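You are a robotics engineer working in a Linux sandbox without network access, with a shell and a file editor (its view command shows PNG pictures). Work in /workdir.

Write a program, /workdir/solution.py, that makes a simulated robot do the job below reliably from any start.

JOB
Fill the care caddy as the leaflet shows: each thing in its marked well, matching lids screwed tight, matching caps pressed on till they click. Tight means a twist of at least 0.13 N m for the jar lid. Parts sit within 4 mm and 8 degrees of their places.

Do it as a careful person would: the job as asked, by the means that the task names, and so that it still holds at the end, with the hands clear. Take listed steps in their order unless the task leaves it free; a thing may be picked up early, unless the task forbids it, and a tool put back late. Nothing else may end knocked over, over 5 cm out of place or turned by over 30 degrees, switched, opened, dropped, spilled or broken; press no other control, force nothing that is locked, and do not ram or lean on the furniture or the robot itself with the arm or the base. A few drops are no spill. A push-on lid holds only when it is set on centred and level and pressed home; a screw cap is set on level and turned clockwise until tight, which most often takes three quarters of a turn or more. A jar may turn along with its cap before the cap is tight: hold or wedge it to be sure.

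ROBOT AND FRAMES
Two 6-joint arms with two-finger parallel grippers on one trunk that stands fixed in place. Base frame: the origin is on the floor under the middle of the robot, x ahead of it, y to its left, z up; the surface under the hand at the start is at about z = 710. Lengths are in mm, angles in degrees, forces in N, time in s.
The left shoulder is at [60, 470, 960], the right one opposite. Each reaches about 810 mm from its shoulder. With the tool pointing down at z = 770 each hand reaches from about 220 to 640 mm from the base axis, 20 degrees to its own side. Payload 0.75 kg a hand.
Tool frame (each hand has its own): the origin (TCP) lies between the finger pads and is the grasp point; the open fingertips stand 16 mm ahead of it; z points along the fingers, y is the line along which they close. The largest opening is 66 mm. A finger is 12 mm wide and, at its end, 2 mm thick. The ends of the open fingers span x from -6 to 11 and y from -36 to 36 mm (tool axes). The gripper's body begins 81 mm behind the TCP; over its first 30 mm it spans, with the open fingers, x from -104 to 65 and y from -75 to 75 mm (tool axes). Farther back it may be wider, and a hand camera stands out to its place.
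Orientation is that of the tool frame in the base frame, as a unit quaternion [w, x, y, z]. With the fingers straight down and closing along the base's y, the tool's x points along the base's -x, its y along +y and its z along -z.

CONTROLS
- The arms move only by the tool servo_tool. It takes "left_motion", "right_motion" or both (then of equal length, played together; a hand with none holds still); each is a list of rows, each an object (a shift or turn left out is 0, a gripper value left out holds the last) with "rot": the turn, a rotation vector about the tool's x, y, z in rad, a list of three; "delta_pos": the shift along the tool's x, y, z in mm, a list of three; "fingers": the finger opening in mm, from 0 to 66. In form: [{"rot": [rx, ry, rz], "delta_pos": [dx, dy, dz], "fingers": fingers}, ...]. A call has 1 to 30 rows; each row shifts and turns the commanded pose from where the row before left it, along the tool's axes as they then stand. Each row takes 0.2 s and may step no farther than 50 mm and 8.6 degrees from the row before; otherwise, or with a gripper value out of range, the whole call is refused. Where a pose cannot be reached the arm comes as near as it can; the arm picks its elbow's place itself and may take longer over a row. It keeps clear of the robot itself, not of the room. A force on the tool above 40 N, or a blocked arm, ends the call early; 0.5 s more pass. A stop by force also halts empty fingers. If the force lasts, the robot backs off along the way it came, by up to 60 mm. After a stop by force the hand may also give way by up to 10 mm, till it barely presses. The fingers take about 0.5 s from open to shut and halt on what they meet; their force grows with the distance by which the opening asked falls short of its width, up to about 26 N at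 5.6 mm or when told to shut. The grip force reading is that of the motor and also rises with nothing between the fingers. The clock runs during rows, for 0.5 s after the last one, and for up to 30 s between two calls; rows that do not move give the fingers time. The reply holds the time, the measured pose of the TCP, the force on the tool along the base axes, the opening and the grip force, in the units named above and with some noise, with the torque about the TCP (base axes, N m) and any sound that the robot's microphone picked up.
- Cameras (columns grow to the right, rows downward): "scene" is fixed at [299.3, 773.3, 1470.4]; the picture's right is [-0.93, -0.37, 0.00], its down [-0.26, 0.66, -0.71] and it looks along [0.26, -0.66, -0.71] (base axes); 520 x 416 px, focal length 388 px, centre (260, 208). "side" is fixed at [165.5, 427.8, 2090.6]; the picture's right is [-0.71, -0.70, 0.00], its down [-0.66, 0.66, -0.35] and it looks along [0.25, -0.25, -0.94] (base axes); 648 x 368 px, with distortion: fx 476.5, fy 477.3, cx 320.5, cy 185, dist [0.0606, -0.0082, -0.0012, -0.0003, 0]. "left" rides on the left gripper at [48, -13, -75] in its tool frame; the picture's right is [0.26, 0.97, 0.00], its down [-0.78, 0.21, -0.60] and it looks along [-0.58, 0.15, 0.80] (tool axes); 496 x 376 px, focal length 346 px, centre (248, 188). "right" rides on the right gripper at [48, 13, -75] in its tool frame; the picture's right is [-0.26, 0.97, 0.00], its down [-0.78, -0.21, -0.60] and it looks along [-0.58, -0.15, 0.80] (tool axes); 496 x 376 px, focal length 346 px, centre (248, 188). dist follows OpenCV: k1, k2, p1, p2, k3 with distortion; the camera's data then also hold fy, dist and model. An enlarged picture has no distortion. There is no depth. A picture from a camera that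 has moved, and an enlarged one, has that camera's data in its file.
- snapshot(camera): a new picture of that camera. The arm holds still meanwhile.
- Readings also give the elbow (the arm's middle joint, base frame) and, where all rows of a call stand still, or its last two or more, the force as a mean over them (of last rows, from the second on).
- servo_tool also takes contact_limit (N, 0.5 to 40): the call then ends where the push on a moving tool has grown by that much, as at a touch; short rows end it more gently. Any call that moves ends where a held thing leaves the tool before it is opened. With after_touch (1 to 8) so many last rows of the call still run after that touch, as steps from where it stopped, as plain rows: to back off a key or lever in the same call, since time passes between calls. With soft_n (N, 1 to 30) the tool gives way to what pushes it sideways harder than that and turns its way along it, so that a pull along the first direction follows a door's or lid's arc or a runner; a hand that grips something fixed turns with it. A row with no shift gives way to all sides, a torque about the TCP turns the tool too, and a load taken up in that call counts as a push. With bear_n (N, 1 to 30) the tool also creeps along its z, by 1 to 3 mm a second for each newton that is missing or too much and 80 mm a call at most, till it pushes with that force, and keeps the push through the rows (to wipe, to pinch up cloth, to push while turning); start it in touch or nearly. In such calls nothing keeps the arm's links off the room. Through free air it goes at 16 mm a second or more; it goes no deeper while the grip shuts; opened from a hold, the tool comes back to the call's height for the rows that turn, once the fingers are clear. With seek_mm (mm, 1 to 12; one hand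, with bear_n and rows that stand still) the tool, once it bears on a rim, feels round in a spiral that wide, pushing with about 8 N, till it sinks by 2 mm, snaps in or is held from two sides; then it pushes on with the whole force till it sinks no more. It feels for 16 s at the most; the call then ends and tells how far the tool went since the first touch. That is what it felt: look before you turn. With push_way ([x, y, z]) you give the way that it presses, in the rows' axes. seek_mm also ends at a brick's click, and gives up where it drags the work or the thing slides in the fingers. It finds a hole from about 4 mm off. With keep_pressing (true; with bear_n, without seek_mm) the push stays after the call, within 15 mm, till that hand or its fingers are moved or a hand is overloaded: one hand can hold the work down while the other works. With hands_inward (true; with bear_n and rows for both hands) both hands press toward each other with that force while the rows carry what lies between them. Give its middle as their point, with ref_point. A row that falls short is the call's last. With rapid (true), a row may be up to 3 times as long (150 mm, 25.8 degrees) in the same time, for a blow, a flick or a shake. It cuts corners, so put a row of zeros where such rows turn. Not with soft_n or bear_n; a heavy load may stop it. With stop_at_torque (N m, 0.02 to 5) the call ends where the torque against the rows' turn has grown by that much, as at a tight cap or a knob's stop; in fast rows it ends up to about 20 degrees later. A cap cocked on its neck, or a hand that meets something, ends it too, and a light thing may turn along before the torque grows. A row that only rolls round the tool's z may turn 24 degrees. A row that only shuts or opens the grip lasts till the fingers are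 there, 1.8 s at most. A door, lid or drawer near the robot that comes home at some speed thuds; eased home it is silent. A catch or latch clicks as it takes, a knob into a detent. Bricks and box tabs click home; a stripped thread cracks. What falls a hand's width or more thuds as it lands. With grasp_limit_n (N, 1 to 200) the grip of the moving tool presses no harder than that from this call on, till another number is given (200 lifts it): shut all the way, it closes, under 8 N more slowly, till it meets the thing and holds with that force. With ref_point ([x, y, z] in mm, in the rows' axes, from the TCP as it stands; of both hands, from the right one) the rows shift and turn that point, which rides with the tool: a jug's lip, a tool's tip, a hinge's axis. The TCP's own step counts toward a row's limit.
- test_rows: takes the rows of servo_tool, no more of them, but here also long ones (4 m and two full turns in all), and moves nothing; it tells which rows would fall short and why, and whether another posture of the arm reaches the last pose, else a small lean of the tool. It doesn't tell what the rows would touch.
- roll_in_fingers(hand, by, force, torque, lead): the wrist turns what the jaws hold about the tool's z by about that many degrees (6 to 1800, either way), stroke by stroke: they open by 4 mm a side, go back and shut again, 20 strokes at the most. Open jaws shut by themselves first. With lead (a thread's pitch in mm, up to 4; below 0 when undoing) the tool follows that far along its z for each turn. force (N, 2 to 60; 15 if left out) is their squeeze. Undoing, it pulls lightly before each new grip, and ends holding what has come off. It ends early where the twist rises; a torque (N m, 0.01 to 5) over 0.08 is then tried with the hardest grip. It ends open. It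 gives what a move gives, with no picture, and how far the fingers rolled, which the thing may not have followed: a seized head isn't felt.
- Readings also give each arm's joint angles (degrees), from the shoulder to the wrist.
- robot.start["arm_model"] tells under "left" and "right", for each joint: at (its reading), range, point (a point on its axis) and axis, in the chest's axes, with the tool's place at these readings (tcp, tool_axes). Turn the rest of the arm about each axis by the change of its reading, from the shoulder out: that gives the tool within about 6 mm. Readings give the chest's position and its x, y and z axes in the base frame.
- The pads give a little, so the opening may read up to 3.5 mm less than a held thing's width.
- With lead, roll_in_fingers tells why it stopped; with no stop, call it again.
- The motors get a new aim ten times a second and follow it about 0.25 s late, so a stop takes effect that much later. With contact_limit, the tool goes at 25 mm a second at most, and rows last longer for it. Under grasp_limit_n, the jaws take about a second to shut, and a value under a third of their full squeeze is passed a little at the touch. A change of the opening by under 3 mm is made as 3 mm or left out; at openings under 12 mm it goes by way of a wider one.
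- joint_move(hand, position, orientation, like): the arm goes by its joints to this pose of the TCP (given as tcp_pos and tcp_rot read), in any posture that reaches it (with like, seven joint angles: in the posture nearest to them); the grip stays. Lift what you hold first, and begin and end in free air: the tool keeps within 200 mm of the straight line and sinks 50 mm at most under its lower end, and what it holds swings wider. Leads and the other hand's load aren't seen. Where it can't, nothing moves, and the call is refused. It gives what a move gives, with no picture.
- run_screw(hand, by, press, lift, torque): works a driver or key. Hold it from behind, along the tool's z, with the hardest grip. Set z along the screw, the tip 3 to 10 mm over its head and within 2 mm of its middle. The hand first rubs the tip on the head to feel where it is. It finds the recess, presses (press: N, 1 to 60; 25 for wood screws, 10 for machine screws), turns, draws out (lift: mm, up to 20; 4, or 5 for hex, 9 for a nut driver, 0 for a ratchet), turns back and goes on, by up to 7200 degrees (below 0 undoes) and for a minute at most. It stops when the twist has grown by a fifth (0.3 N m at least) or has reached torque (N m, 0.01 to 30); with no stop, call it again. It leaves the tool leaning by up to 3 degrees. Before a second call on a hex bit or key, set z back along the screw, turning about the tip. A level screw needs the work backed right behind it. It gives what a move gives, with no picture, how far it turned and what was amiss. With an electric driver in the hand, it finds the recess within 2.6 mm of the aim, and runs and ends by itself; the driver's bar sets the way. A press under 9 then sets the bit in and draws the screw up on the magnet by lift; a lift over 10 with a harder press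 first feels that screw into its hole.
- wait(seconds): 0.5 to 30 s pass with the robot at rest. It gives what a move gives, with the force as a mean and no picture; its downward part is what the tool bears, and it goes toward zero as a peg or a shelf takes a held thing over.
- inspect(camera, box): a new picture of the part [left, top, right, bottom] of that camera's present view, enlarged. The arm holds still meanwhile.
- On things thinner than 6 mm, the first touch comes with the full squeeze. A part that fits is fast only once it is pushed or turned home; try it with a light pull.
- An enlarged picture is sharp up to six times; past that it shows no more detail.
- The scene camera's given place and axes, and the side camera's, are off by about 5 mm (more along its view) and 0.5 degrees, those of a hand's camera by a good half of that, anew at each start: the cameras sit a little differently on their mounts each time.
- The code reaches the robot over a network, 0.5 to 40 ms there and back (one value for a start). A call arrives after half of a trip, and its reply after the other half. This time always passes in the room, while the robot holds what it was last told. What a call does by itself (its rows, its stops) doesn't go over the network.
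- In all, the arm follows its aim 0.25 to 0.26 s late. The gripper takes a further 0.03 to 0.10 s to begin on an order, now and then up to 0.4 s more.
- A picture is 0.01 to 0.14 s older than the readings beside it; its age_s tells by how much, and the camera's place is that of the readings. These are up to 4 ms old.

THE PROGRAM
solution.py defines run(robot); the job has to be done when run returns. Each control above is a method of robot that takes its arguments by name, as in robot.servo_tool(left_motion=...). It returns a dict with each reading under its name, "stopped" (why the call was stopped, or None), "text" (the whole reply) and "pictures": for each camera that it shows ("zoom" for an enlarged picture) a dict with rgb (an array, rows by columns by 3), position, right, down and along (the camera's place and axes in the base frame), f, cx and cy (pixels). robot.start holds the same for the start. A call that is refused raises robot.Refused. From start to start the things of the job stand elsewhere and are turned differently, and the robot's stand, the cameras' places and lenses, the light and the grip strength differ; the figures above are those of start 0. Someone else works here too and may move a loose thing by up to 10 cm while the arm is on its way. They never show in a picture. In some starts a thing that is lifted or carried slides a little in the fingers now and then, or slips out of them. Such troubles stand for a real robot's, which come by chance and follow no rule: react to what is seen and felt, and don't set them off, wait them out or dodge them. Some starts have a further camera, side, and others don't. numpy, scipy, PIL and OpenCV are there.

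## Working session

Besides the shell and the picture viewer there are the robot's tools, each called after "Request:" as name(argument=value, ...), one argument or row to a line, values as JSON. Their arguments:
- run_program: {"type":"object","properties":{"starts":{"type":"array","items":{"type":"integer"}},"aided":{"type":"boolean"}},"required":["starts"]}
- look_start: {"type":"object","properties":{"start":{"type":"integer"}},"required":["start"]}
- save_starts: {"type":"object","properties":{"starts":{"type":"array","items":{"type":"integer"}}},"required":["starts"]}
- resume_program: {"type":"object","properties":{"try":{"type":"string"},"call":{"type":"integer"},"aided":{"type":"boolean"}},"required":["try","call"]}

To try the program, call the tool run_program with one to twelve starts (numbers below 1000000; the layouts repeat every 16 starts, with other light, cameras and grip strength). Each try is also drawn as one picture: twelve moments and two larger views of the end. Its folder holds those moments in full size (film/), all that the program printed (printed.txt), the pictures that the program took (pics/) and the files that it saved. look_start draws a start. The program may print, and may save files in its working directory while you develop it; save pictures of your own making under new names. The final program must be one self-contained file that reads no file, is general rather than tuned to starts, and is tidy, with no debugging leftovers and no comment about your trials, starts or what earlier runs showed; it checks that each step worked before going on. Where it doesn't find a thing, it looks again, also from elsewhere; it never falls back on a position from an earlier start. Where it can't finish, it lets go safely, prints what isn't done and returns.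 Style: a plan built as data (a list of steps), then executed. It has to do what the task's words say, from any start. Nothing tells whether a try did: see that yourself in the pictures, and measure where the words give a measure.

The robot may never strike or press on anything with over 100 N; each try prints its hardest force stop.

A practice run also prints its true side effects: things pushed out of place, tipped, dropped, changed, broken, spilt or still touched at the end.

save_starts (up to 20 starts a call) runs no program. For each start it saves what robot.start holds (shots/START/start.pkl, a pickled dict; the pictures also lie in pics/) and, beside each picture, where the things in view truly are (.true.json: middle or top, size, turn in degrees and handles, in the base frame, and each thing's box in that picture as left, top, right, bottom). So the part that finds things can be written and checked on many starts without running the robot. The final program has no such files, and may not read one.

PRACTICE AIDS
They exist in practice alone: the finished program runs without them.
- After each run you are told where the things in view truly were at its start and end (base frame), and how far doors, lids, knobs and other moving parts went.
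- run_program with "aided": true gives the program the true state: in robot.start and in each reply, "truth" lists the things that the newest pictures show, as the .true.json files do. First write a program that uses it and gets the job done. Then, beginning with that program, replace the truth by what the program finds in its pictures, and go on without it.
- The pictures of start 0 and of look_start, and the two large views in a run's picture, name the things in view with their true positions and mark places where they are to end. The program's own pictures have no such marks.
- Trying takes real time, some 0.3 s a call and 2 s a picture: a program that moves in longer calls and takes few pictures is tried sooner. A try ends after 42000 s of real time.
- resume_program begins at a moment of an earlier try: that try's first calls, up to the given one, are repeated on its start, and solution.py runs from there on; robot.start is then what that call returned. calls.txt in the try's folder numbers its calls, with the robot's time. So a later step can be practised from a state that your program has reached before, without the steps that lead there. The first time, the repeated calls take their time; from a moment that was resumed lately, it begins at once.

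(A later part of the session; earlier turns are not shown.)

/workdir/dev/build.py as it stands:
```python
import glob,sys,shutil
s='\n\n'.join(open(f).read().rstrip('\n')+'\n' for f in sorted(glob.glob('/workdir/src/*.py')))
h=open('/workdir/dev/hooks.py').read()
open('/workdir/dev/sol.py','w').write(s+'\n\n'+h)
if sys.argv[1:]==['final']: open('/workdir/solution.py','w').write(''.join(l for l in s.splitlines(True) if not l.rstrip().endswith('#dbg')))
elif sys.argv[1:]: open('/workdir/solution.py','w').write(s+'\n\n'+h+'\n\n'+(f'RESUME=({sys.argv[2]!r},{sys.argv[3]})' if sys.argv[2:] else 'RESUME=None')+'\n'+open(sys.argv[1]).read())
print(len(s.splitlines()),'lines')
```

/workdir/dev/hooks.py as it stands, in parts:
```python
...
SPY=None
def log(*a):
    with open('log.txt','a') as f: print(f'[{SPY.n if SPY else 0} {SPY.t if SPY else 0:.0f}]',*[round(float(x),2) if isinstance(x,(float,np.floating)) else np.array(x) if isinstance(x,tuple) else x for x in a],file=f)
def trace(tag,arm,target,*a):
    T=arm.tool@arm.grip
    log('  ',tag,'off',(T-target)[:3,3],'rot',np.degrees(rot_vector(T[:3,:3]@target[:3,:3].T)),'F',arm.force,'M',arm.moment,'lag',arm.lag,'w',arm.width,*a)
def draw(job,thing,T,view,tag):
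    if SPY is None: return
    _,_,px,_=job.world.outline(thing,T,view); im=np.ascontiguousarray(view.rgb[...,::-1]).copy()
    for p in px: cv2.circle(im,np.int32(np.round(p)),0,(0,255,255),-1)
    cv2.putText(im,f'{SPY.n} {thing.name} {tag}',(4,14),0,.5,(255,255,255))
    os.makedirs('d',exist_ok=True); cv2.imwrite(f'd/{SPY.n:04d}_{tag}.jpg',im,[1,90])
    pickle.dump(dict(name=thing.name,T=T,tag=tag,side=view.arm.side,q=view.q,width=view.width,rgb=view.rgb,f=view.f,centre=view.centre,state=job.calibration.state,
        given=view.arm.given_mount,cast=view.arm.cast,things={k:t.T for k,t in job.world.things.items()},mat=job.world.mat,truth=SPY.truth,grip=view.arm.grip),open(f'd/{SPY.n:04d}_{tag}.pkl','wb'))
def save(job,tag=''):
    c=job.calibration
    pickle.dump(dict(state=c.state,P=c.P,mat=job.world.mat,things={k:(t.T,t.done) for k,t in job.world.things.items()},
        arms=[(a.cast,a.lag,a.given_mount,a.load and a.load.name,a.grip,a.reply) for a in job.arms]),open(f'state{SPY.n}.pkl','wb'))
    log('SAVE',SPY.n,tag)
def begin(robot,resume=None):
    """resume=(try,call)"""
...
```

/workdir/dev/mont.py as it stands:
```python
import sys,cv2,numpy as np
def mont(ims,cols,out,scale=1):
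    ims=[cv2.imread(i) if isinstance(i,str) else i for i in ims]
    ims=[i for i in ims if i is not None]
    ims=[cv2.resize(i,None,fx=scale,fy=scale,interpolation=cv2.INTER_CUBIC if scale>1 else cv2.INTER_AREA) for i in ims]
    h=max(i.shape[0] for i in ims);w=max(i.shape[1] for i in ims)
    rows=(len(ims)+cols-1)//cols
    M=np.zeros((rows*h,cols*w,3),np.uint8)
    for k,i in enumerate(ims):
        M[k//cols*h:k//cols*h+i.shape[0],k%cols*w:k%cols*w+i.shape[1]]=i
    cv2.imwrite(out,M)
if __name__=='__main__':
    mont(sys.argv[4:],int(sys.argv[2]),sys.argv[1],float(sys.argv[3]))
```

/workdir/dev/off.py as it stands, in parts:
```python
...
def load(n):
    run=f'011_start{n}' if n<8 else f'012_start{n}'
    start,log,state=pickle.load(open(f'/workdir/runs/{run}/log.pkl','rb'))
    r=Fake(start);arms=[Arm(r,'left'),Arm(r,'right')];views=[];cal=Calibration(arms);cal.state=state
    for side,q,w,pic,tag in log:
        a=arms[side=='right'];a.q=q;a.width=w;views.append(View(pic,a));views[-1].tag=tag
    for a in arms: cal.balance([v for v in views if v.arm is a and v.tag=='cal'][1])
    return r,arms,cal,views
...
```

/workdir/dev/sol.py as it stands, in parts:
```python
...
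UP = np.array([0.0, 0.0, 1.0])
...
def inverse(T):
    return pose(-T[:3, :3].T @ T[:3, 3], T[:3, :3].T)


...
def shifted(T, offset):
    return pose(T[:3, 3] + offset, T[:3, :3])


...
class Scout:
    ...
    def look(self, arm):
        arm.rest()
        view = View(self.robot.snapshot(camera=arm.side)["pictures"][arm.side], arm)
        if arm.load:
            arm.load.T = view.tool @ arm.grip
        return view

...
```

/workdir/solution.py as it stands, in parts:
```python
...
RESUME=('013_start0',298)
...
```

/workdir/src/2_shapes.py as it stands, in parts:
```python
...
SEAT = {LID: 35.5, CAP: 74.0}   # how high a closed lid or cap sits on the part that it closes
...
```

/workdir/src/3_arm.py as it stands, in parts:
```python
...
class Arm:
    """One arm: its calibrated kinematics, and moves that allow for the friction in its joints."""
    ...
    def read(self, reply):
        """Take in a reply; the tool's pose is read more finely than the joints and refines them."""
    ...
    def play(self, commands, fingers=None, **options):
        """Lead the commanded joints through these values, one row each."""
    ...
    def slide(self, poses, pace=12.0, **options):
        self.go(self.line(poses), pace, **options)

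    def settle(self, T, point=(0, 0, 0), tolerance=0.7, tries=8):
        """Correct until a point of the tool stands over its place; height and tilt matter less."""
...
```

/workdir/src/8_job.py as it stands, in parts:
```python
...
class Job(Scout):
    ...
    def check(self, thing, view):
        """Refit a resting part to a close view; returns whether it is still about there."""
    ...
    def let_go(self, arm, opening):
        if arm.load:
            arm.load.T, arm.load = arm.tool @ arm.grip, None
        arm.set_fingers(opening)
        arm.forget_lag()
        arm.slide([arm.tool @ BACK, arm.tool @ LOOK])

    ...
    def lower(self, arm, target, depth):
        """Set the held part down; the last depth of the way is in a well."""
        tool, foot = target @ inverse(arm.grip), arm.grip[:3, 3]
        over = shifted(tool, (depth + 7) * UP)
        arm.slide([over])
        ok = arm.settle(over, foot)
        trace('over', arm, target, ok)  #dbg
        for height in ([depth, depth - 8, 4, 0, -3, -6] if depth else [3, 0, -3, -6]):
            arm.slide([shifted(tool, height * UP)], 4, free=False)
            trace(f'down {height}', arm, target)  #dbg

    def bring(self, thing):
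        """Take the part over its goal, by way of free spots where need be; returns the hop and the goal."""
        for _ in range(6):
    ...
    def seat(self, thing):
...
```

```bash
cd /workdir && grep -v "travel\|find" runs/014_start0/log.txt | cut -c1-230; python3 dev/mont.py v/m.png 3 1 runs/014_start0/d/*.jpg
```

```text
[298 0] hop purple lid left lean -5.0 open 58.0 True [463.79 166.02 759.5 ]
[301 432] check purple lid 0.73 [0.79 0.92] [-0.06 -0.17  0.53 -0.05 -0.25 -0.56]
[304 437] at grasp [0.23 0.17 0.24]
[304 437] at grasp [0.23 0.17 0.24]
[306 439] closed 36.0 38 26.0 [ 0.03 -0.33 -0.26]
[308 440] grip 0.68 [0.74 0.93] foot [ 0.88 -0.15 -0.68] turn [ 0.   -0.11  0.01] w 36.0
[312 447] grip 0.69 [0.75 0.92] foot [ 0.12  0.06 -0.27] turn [-0.03 -0.14  0.02] w 36.0
[312 447] caddy True [  0.98 327.     0.52] [514.92  43.4  -90.55]
[312 447] SAVE 312 over
[320 453]    over off [-0.47 -0.24 14.89] rot [-0.04  0.07 -0.08] F [ 6.  -4.5  0. ] M [ 0.04 -0.09  0.06] lag [-0.16  0.24  0.15  0.05  0.08 -0.01] w 36.0
[323 455]    down 10 off [-1.7   0.86 11.58] rot [ 0.2   0.41 -0.07] F [-10.5   8.2   4.4] M [-0.14 -0.07  0.01] lag [-0.15  0.93 -0.02 -0.03 -0.67  0.09] w 36.0
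[324 456]    down 7 off [-1.48  1.09  8.67] rot [ 0.32  0.43 -0.1 ] F [-5.   4.9  2. ] M [0.08 0.11 0.  ] lag [-0.16  0.86  0.08 -0.01 -0.83  0.16] w 36.0
[325 457]    down 4 off [-0.86  0.56  6.9 ] rot [ 0.14  0.2  -0.09] F [ 6.3 -4.9  9.5] M [ 0.09  0.26 -0.03] lag [-0.17  1.05  0.29 -0.   -0.63  0.22] w 36.0
[326 458]    down 1 off [-0.65  0.45  6.89] rot [0.11 0.14 0.02] F [-1.9  0.8 11.6] M [ 0.06  0.27 -0.14] lag [-0.17  1.37  0.33  0.01 -0.92  0.19] w 36.0
[327 460]    down -2 off [-0.09  0.01  6.7 ] rot [ 0.03 -0.04  0.18] F [-4.1  3.6 14.5] M [ 0.07  0.32 -0.09] lag [-0.19  1.67  0.39  0.05 -1.05 -0.05] w 36.0
[328 461]    down -4 off [ 0.45 -0.34  6.72] rot [-0.07 -0.16  0.19] F [-1.7  1.9 16.6] M [ 0.11  0.27 -0.07] lag [-0.2   1.88  0.49  0.08 -1.13 -0.28] w 36.0
[330 462] time_s: 462.1
left_tcp_pos: [466.2, 172.4, 784.5]
left_tcp_rot: [-0.053, 0.282, 0.958, 0.01]
left_ft_force: [-2.3, 1.1, 16.3]
left_mean force: [-2.21, 2.15, 15.7]
left_moment: [0.11, 0.21, -0.1]
left_width: 36.0
left_finger_force: 26.3
left_joint angles: [35.9, 46.7, 0.0, 71.0, 1.0, 68.5, 2.6]
left_elbow: [270.1, 318.1, 1122.0]
right_tcp_pos: [230.8, -470.6, 988.5]
right_tcp_rot: [0.023, 0.016, 0.999, 0.042]
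right_ft_force: [0.8, 0.5, -0.3]
right_mean force: [0.22, 0.15, 0.12]
right_moment: [0.01, -0.01, 0.03]
right_width: 66.1
right_finger_force: 0.0
right_joint angles: [-6.0, -37.2, 0.0, 136.3, 5.0, 78.7, -5.1]
right_elbow: [-73.0, -455.9, 1235.1]
chest position: [-0.2, -0.2, 960.0]
chest axes: [[1.0, 0.0, 0.0003], [0.0, 1.0, 0.0], [-0.0003, 0.0, 1.0]]
[331 464]    turn 20 off [ 0.91 -0.5   6.53] rot [  0.26  -0.28 -19.21] F [-10.2   7.   17.3] M [-0.06  0.34  0.21] lag [-0.35  1.85  0.5  -0.05 -1.21 -0.92] w 36.0 -14.98
[332 465]    turn 40 off [ 1.34 -0.97  6.27] rot [  0.28  -0.   -39.47] F [-2.7  0.9 18.2] M [0.1  0.33 0.21] lag [-0.36  1.69  0.75 -0.5  -1.68 -0.39] w 36.0 -33.77
[333 466]    turn 60 off [ 2.   -0.91  5.93] rot [  0.91   0.16 -59.61] F [-5.3  1.9 18.6] M [0.28 0.4  0.25] lag [-0.56  1.56  0.89 -0.2  -2.19 -0.5 ] w 36.0 -52.07
[334 467]    turn 80 off [ 2.38 -1.08  5.79] rot [  1.06  -0.07 -79.74] F [-3.9  1.4 16.1] M [0.24 0.39 0.23] lag [-0.58  1.9   0.23 -0.2  -1.82 -0.39] w 36.0 -70.87
[335 469]    turn 100 off [ 6.03 -1.81  5.51] rot [  1.42  -0.33 -99.32] F [-2.9  0.3 19. ] M [0.27 0.45 0.22] lag [-0.42  1.68  0.63 -0.03 -1.96 -0.69] w 36.0 -89.72
[336 470]    turn 120 off [ 6.94 -2.14  5.28] rot [   1.76   -0.11 -119.31] F [-2.8  1.  17.4] M [0.26 0.37 0.19] lag [-0.38  1.64  0.67  0.28 -2.25 -0.8 ] w 36.0 -109.47
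[337 471]    turn 140 off [ 9.21 -2.96  4.84] rot [   2.13   -0.53 -139.61] F [-3.2  1.7 18.7] M [0.47 0.22 0.15] lag [-0.14  1.66  0.56  0.42 -1.82 -0.41] w 36.0 -130.59
[338 473]    turn 160 off [ 9.7  -3.32  4.7 ] rot [   2.61   -1.   -159.19] F [-1.5  1.4 15. ] M [0.15 0.27 0.22] lag [ 0.05  1.86  0.15  0.6  -1.27 -0.83] w 36.0 -151.85
[341 475]    open off [ 7.25 -3.78 -4.86] rot [   2.01   -0.7  -159.33] F [-2.72  2.47  6.08] M [0.12 0.06 0.03] lag [-0.08  0.75  0.05  0.13 -0.08 -0.32] w 48.1
[341 475] stroke 41
[353 494]    shut off [-1.44 -0.9   1.45] rot [ 0.14 -0.13 95.35] F [ 2.5  -0.07  1.05] M [-0.14 -0.07 -0.04] lag [ 0.01  0.14  0.11  0.25 -0.06 -0.35] w 36.0
[354 495]    turn 180 off [-3.66  0.09  2.81] rot [-0.01 -0.02 75.96] F [-7.7  4.9  1.7] M [-0.16 -0.18  0.18] lag [-0.06  0.69 -0.69 -0.04  0.37 -0.84] w 36.0 73.87
[355 496]    turn 200 off [-3.32  0.63  3.07] rot [-0.07 -0.11 55.94] F [-7.7  4.5  0.2] M [-0.24 -0.22  0.26] lag [-0.09  0.71 -0.68 -0.12  0.39 -0.81] w 36.0 54.6
[356 498]    turn 220 off [-3.12  1.41  3.11] rot [-0.28 -0.16 35.88] F [-8.2  4.9  1.6] M [-0.27 -0.17  0.2 ] lag [-0.06  0.89 -1.02 -0.34  0.69 -0.6 ] w 36.0 35.54
[357 499]    turn 240 off [-2.56  1.76  3.12] rot [-0.19 -0.26 15.63] F [-6.3  3.2  1.5] M [-0.24 -0.18  0.21] lag [-0.13  0.86 -0.98 -0.28  0.56 -0.48] w 36.0 16.81
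[358 500]    turn 260 off [-1.84  2.03  2.9 ] rot [-0.37 -0.03 -4.43] F [-9.3  5.8  0.8] M [-0.18 -0.18  0.23] lag [-0.01  0.79 -0.88 -0.65  0.36 -0.13] w 36.0 -2.01
[359 502]    turn 280 off [-1.03  1.95  2.41] rot [  0.03   0.11 -24.23] F [-9.8  5.8  2.4] M [-0.15 -0.1   0.19] lag [-0.14  0.47 -0.38 -0.38 -0.27 -0.59] w 36.0 -20.01
[360 503]    turn 300 off [0.06 1.09 0.38] rot [  0.12   0.19 -44.3 ] F [ 7. -7.  3.] M [0.19 0.11 0.2 ] lag [-0.21  0.07 -0.05 -0.26 -0.41 -0.64] w 36.0 -38.47
[361 504]    turn 320 off [0.52 0.61 0.23] rot [ -0.22   0.41 -64.16] F [ 2.6 -3.1  2.9] M [-0.06  0.02  0.23] lag [-0.1  -0.01  0.1  -0.55 -0.7  -0.49] w 36.0 -57.3
[362 506]    turn 340 off [ 0.67  0.29 -0.14] rot [ -0.18   0.07 -84.15] F [ 7.2 -6.   2.2] M [0.   0.06 0.23] lag [-0.13  0.25 -0.47 -0.32 -0.16 -0.67] w 36.0 -76.1
[363 507]    turn 360 off [ 0.75 -0.13 -0.2 ] rot [  -0.25    0.19 -104.07] F [ 4.8 -5.6  4.6] M [0.07 0.17 0.27] lag [-0.1   0.2  -0.4  -0.22 -0.36 -0.75] w 35.7 -95.5
[364 508]    turn 380 off [ 0.83 -0.46 -0.37] rot [  -0.51    0.33 -123.99] F [ 4.9 -5.   3.7] M [0.   0.16 0.25] lag [ 0.    0.1  -0.21 -0.22 -0.61 -0.71] w 35.7 -115.68
[365 510]    turn 400 off [ 0.53 -0.72 -0.59] rot [  -0.48    0.46 -144.3 ] F [ 4.4 -3.5  4.1] M [0.18 0.2  0.23] lag [-0.01  0.08 -0.23  0.09 -0.59 -0.59] w 35.7 -136.69
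[368 512]    open off [ 1.98 -1.61 -0.56] rot [  -0.16   -0.29 -144.58] F [ 4.36 -3.33  0.38] M [0.01 0.12 0.16] lag [ 0.07  0.18 -0.28 -0.03  0.08 -0.21] w 47.8
[368 512] stroke 41
[375 527]    shut off [0.57 0.05 1.11] rot [ 0.04  0.15 95.12] F [-5.53  4.34  0.07] M [-0.05 -0.06 -0.01] lag [ 0.16  0.16 -0.13 -0.13  0.02  0.32] w 36.5
[376 528]    turn 420 off [0.37 0.12 3.47] rot [ 0.14 -0.18 75.67] F [-9.4  6.5  0.9] M [0.   0.03 0.15] lag [ 0.02  0.44 -0.14  0.21 -0.18 -0.57] w 36.5 73.62
[377 529]    turn 440 off [0.52 0.   3.67] rot [-0.13 -0.17 55.66] F [-10.4   6.9   1.1] M [-0.04 -0.04  0.16] lag [ 0.07  0.55 -0.33  0.    0.11 -0.38] w 36.5 54.23
[378 531]    turn 460 off [ 0.67 -0.34  3.6 ] rot [ 0.01 -0.24 35.74] F [-10.8   7.6   0.6] M [-0.09 -0.03  0.19] lag [-0.01  0.41 -0.07  0.07 -0.08 -0.58] w 36.5 35.64
[379 532]    turn 480 off [ 0.52 -0.73  3.32] rot [ 0.12 -0.33 15.83] F [-11.4   7.6   0.6] M [-0.18 -0.08  0.17] lag [-0.11  0.34 -0.    0.14 -0.1  -0.81] w 36.5 17.31
[380 533]    turn 500 off [ 0.55 -1.09  2.9 ] rot [ 0.17 -0.38 -4.19] F [-10.6   7.6   3.1] M [-0.13  0.    0.16] lag [-0.18  0.26  0.06  0.16 -0.1  -0.86] w 36.5 -1.08
[381 535]    turn 520 off [ 0.94 -1.77  2.34] rot [ -0.18  -0.28 -24.38] F [ 0.4 -1.4  0.7] M [0.11 0.28 0.18] lag [-0.08  0.14  0.19 -0.24 -0.05 -0.38] w 36.5 -19.98
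[382 536]    turn 540 off [ 0.61 -1.57 -0.22] rot [  0.08  -0.19 -44.51] F [ 4.8 -3.5  1. ] M [-0.01  0.2   0.22] lag [-0.18 -0.17  0.24 -0.02 -0.01 -0.45] w 36.5 -38.4
[383 538]    turn 560 off [ 0.62 -1.95 -0.33] rot [ -0.01  -0.06 -64.65] F [ 5.9 -7.   1.2] M [0.07 0.12 0.16] lag [-0.19 -0.27  0.4  -0.12 -0.21 -0.26] w 36.5 -57.27
[384 539]    turn 580 off [-0.02 -1.3  -0.52] rot [  0.05   0.27 -83.9 ] F [ 5.2 -6.9  1.5] M [0.04 0.22 0.35] lag [-0.21 -0.35  0.5  -0.05 -0.62 -1.03] w 36.5 -75.5
[385 540]    turn 600 off [ 1.37 -0.22 -0.73] rot [   0.13    0.37 -103.06] F [ 5.2 -6.2  1.1] M [-0.01  0.12  0.7 ] lag [-0.09 -0.48  0.7   0.18 -0.83 -1.84] w 37.1 -94.2
[386 541]    turn 620 off [ 7.26  2.73 -1.02] rot [   0.4    -0.21 -123.3 ] F [10.6 -8.8 -3. ] M [-0.03  0.04  0.52] lag [ 0.55 -0.54  0.75  0.39 -0.14 -1.14] w 36.0 -115.08
[387 543]    turn 640 off [ 8.77  0.78 -0.66] rot [   1.02   -0.85 -143.26] F [ 12.8 -10.5  -4.4] M [0.18 0.11 0.53] lag [ 0.46 -0.45  0.6   0.62  0.63 -1.47] w 34.8 -135.72
[390 545]    open off [ 4.98  0.92 -1.52] rot [   0.48   -0.31 -144.29] F [ 8.45 -6.08 -3.46] M [-0.03 -0.14  0.12] lag [ 0.16 -0.33  0.2   0.13  0.08 -0.32] w 47.6
[390 545] stroke 41
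[395 558]    shut off [0.6  0.65 1.99] rot [ 0.12  0.05 95.27] F [-5.81  3.61  3.12] M [-0.05  0.02 -0.11] lag [-0.13  0.63  0.02  0.12 -0.29  0.12] w 36.2
[399 563] check purple lid 0.63 [0.67 0.94] [-1.7   0.29  0.12  0.04 -0.03  0.22]
```

View /workdir/v/m.png

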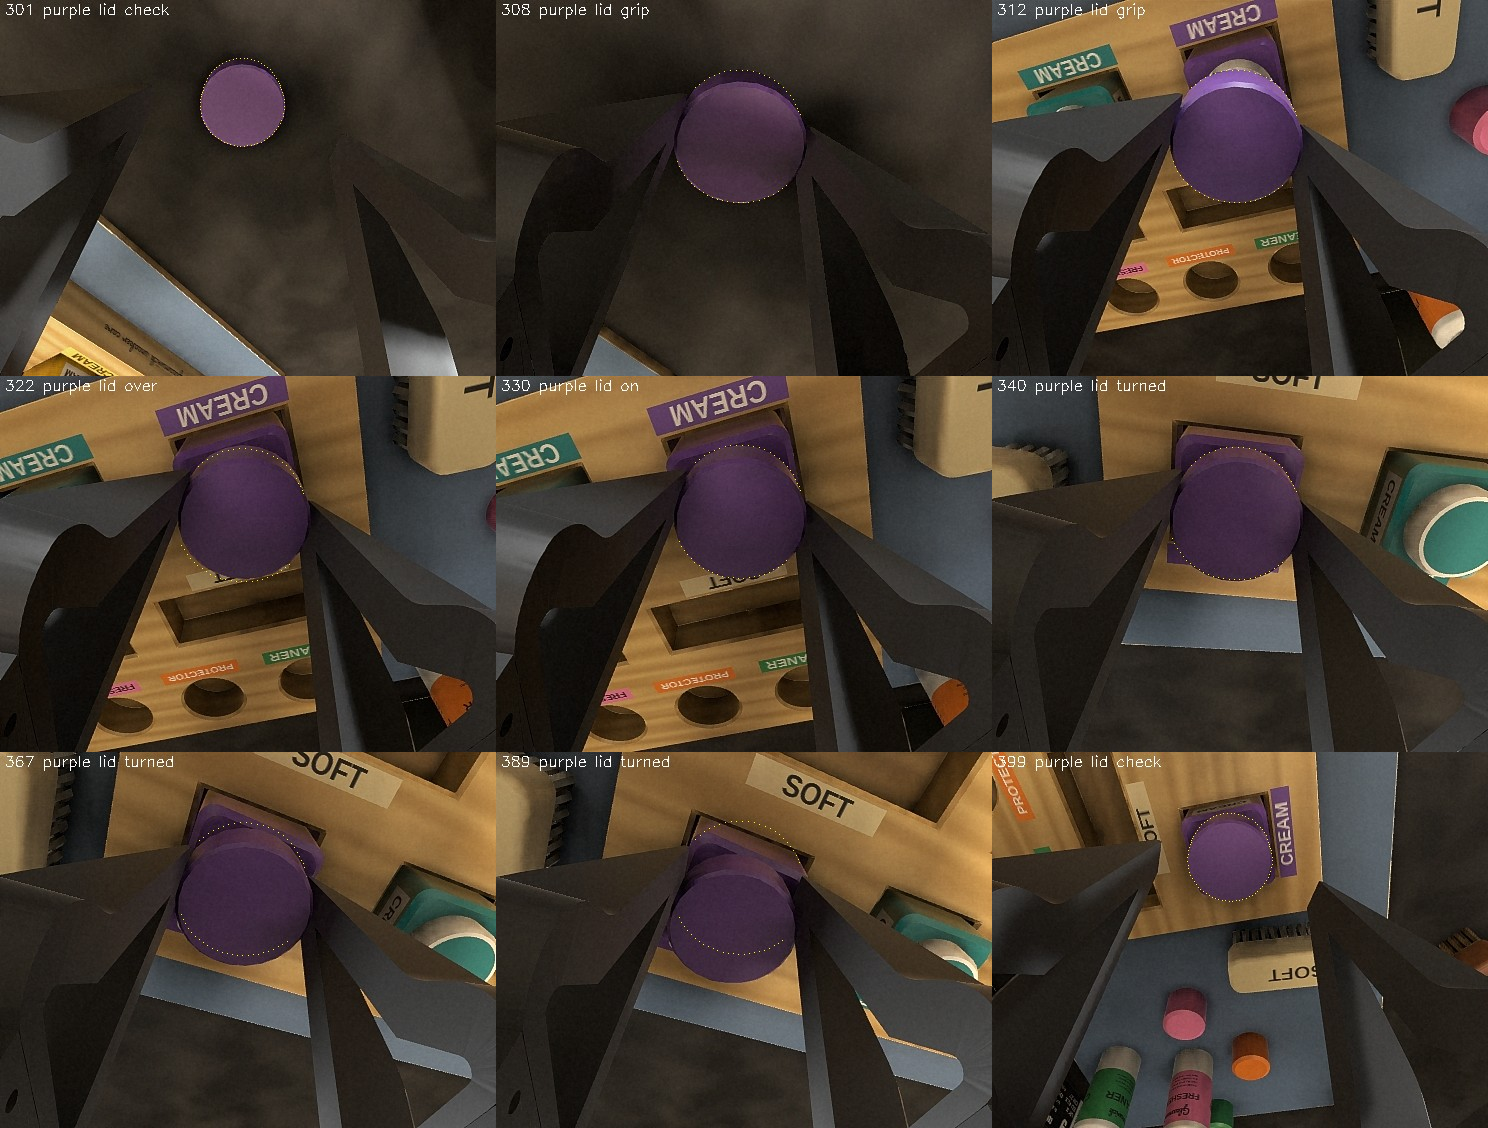

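```bash
cd /workdir
cat >> dev/hooks.py <<'E'
_play=Arm.play
def _spy_play(self,commands,fingers=None,**o):
    ok=_play(self,commands,fingers,**o)
    with open('plays.pkl','ab') as f: pickle.dump((SPY.n if SPY else 0,self.side,self.q,self.lag,self.force,self.moment,self.load and self.load.name,ok),f)
    return ok
Arm.play=_spy_play
E
cat > dev/e5.py <<'E'
def run(robot):
    job=begin(robot,RESUME)
    for name,t in job.world.things.items():
        if t.done or t.host: continue
        save(job,name)
        try: job.seat(t)
        except Trouble as e:
            log('TROUBLE',name,e);print('trouble',name,e);return
    save(job,'caps')
    cap=job.world.things['green cap']
    hop,target=job.bring(cap);arm=hop.arm
    save(job,'over')
    tool,foot=target@inverse(arm.grip),arm.grip[:3,3]
    over=shifted(tool,26*UP);arm.slide([over]);arm.settle(over,foot);trace('over',arm,target)
    draw(job,cap,arm.tool@arm.grip,job.look(arm),'over')
    for h in (18,12,8,5,2,-1,-4,-7,-10,-13,-16):
        arm.slide([shifted(tool,h*UP)],4,free=False);trace(f'down {h}',arm,target)
        if arm.force[2]>28: break
    draw(job,cap,arm.tool@arm.grip,job.look(arm),'on')
    arm.play([arm.q]);trace('eased',arm,target)
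    job.let_go(arm,40)
    v=job.look(arm);job.check(cap,v)
E
python3 - <<'E'
p='/workdir/src/8_job.py';s=open(p).read()
s=s.replace("for height in ([depth, depth - 8, 4, 0, -3, -6] if depth else [3, 0, -3, -6]):","for height in ([depth - 9, 3, -4] if depth else [-4]):")
s=s.replace('''            trace(f'down {height}', arm, target)  #dbg
''','''            trace(f'down {height}', arm, target)  #dbg
        arm.play([arm.q])
        trace('eased', arm, target)  #dbg
''')
open(p,'w').write(s)
E
python3 dev/build.py dev/e5.py 013_start0 298
```

```text
1529 lines
```

Request:
resume_program(
  try="013_start0",
  call=298,
  aided=true,
)

```text
start 0: the program ran to its end; ended at 924 s after 416 calls; force stops 0; side effects: none; picture: runs/015_start0/film.png
truly, at the start (base frame, mm): care caddy middle [514.0, 50.0, 730.0], turned -90.0 degrees; cleaner bottle middle [594.0, 350.0, 763.0], turned -90.0 degrees; protector bottle middle [620.0, 262.0, 763.0], turned -124.0 degrees; freshener bottle middle [532.0, 365.0, 763.0], turned -152.0 degrees; paint dauber middle [600.0, -275.0, 755.0], turned -90.0 degrees; paint dauber middle [607.0, -181.0, 755.0], turned -156.0 degrees; paint dauber middle [600.0, -330.0, 755.0], turned -90.0 degrees; paint dauber middle [509.0, -378.0, 749.0], turned -8.0 degrees; soft sneaker brush middle [437.0, 252.0, 736.0], turned -3.0 degrees; medium sneaker brush middle [298.0, 307.0, 730.0], turned 123.0 degrees; stiff sneaker brush middle [393.0, 456.0, 736.0], turned -81.0 degrees; cream jar middle [538.0, -250.0, 738.0], turned -90.0 degrees; cream jar middle [538.0, -325.0, 738.0], turned -90.0 degrees; cream jar middle [270.0, -138.0, 732.0], turned -57.0 degrees; suede eraser middle [349.0, -260.0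, 733.0], turned -147.0 degrees; spray cap middle [526.0, 441.0, 729.0], turned -143.0 degrees
truly, at the end (base frame, mm): care caddy middle [515.0, 50.0, 730.0], turned -90.0 degrees; cleaner bottle middle [585.0, 178.0, 771.0], turned -109.0 degrees; protector bottle middle [586.0, 120.0, 771.0], turned -129.0 degrees; freshener bottle middle [586.0, 61.0, 771.0], turned -54.0 degrees; paint dauber middle [585.0, 11.0, 763.0], turned -16.0 degrees; paint dauber middle [585.0, -24.0, 763.0], turned -137.0 degrees; paint dauber middle [586.0, -60.0, 763.0], turned -59.0 degrees; paint dauber middle [585.0, -96.0, 763.0], turned 41.0 degrees; soft sneaker brush middle [525.0, 157.0, 744.0], turned -90.0 degrees; medium sneaker brush middle [524.0, 49.0, 744.0], turned -90.0 degrees; stiff sneaker brush middle [525.0, -59.0, 744.0], turned -90.0 degrees; cream jar middle [464.0, 171.0, 746.0], turned 1.0 degrees; cream jar middle [464.0, 97.0, 746.0], turned 0.0 degrees; cream jar middle [464.0, 23.0, 746.0], turned -90.0 degrees; suede eraser middle [463.0, -62.0, 743.0], turned -90.0 degrees; spray cap middle [585.0, 178.0, 812.0], turned -172.0 degrees
```

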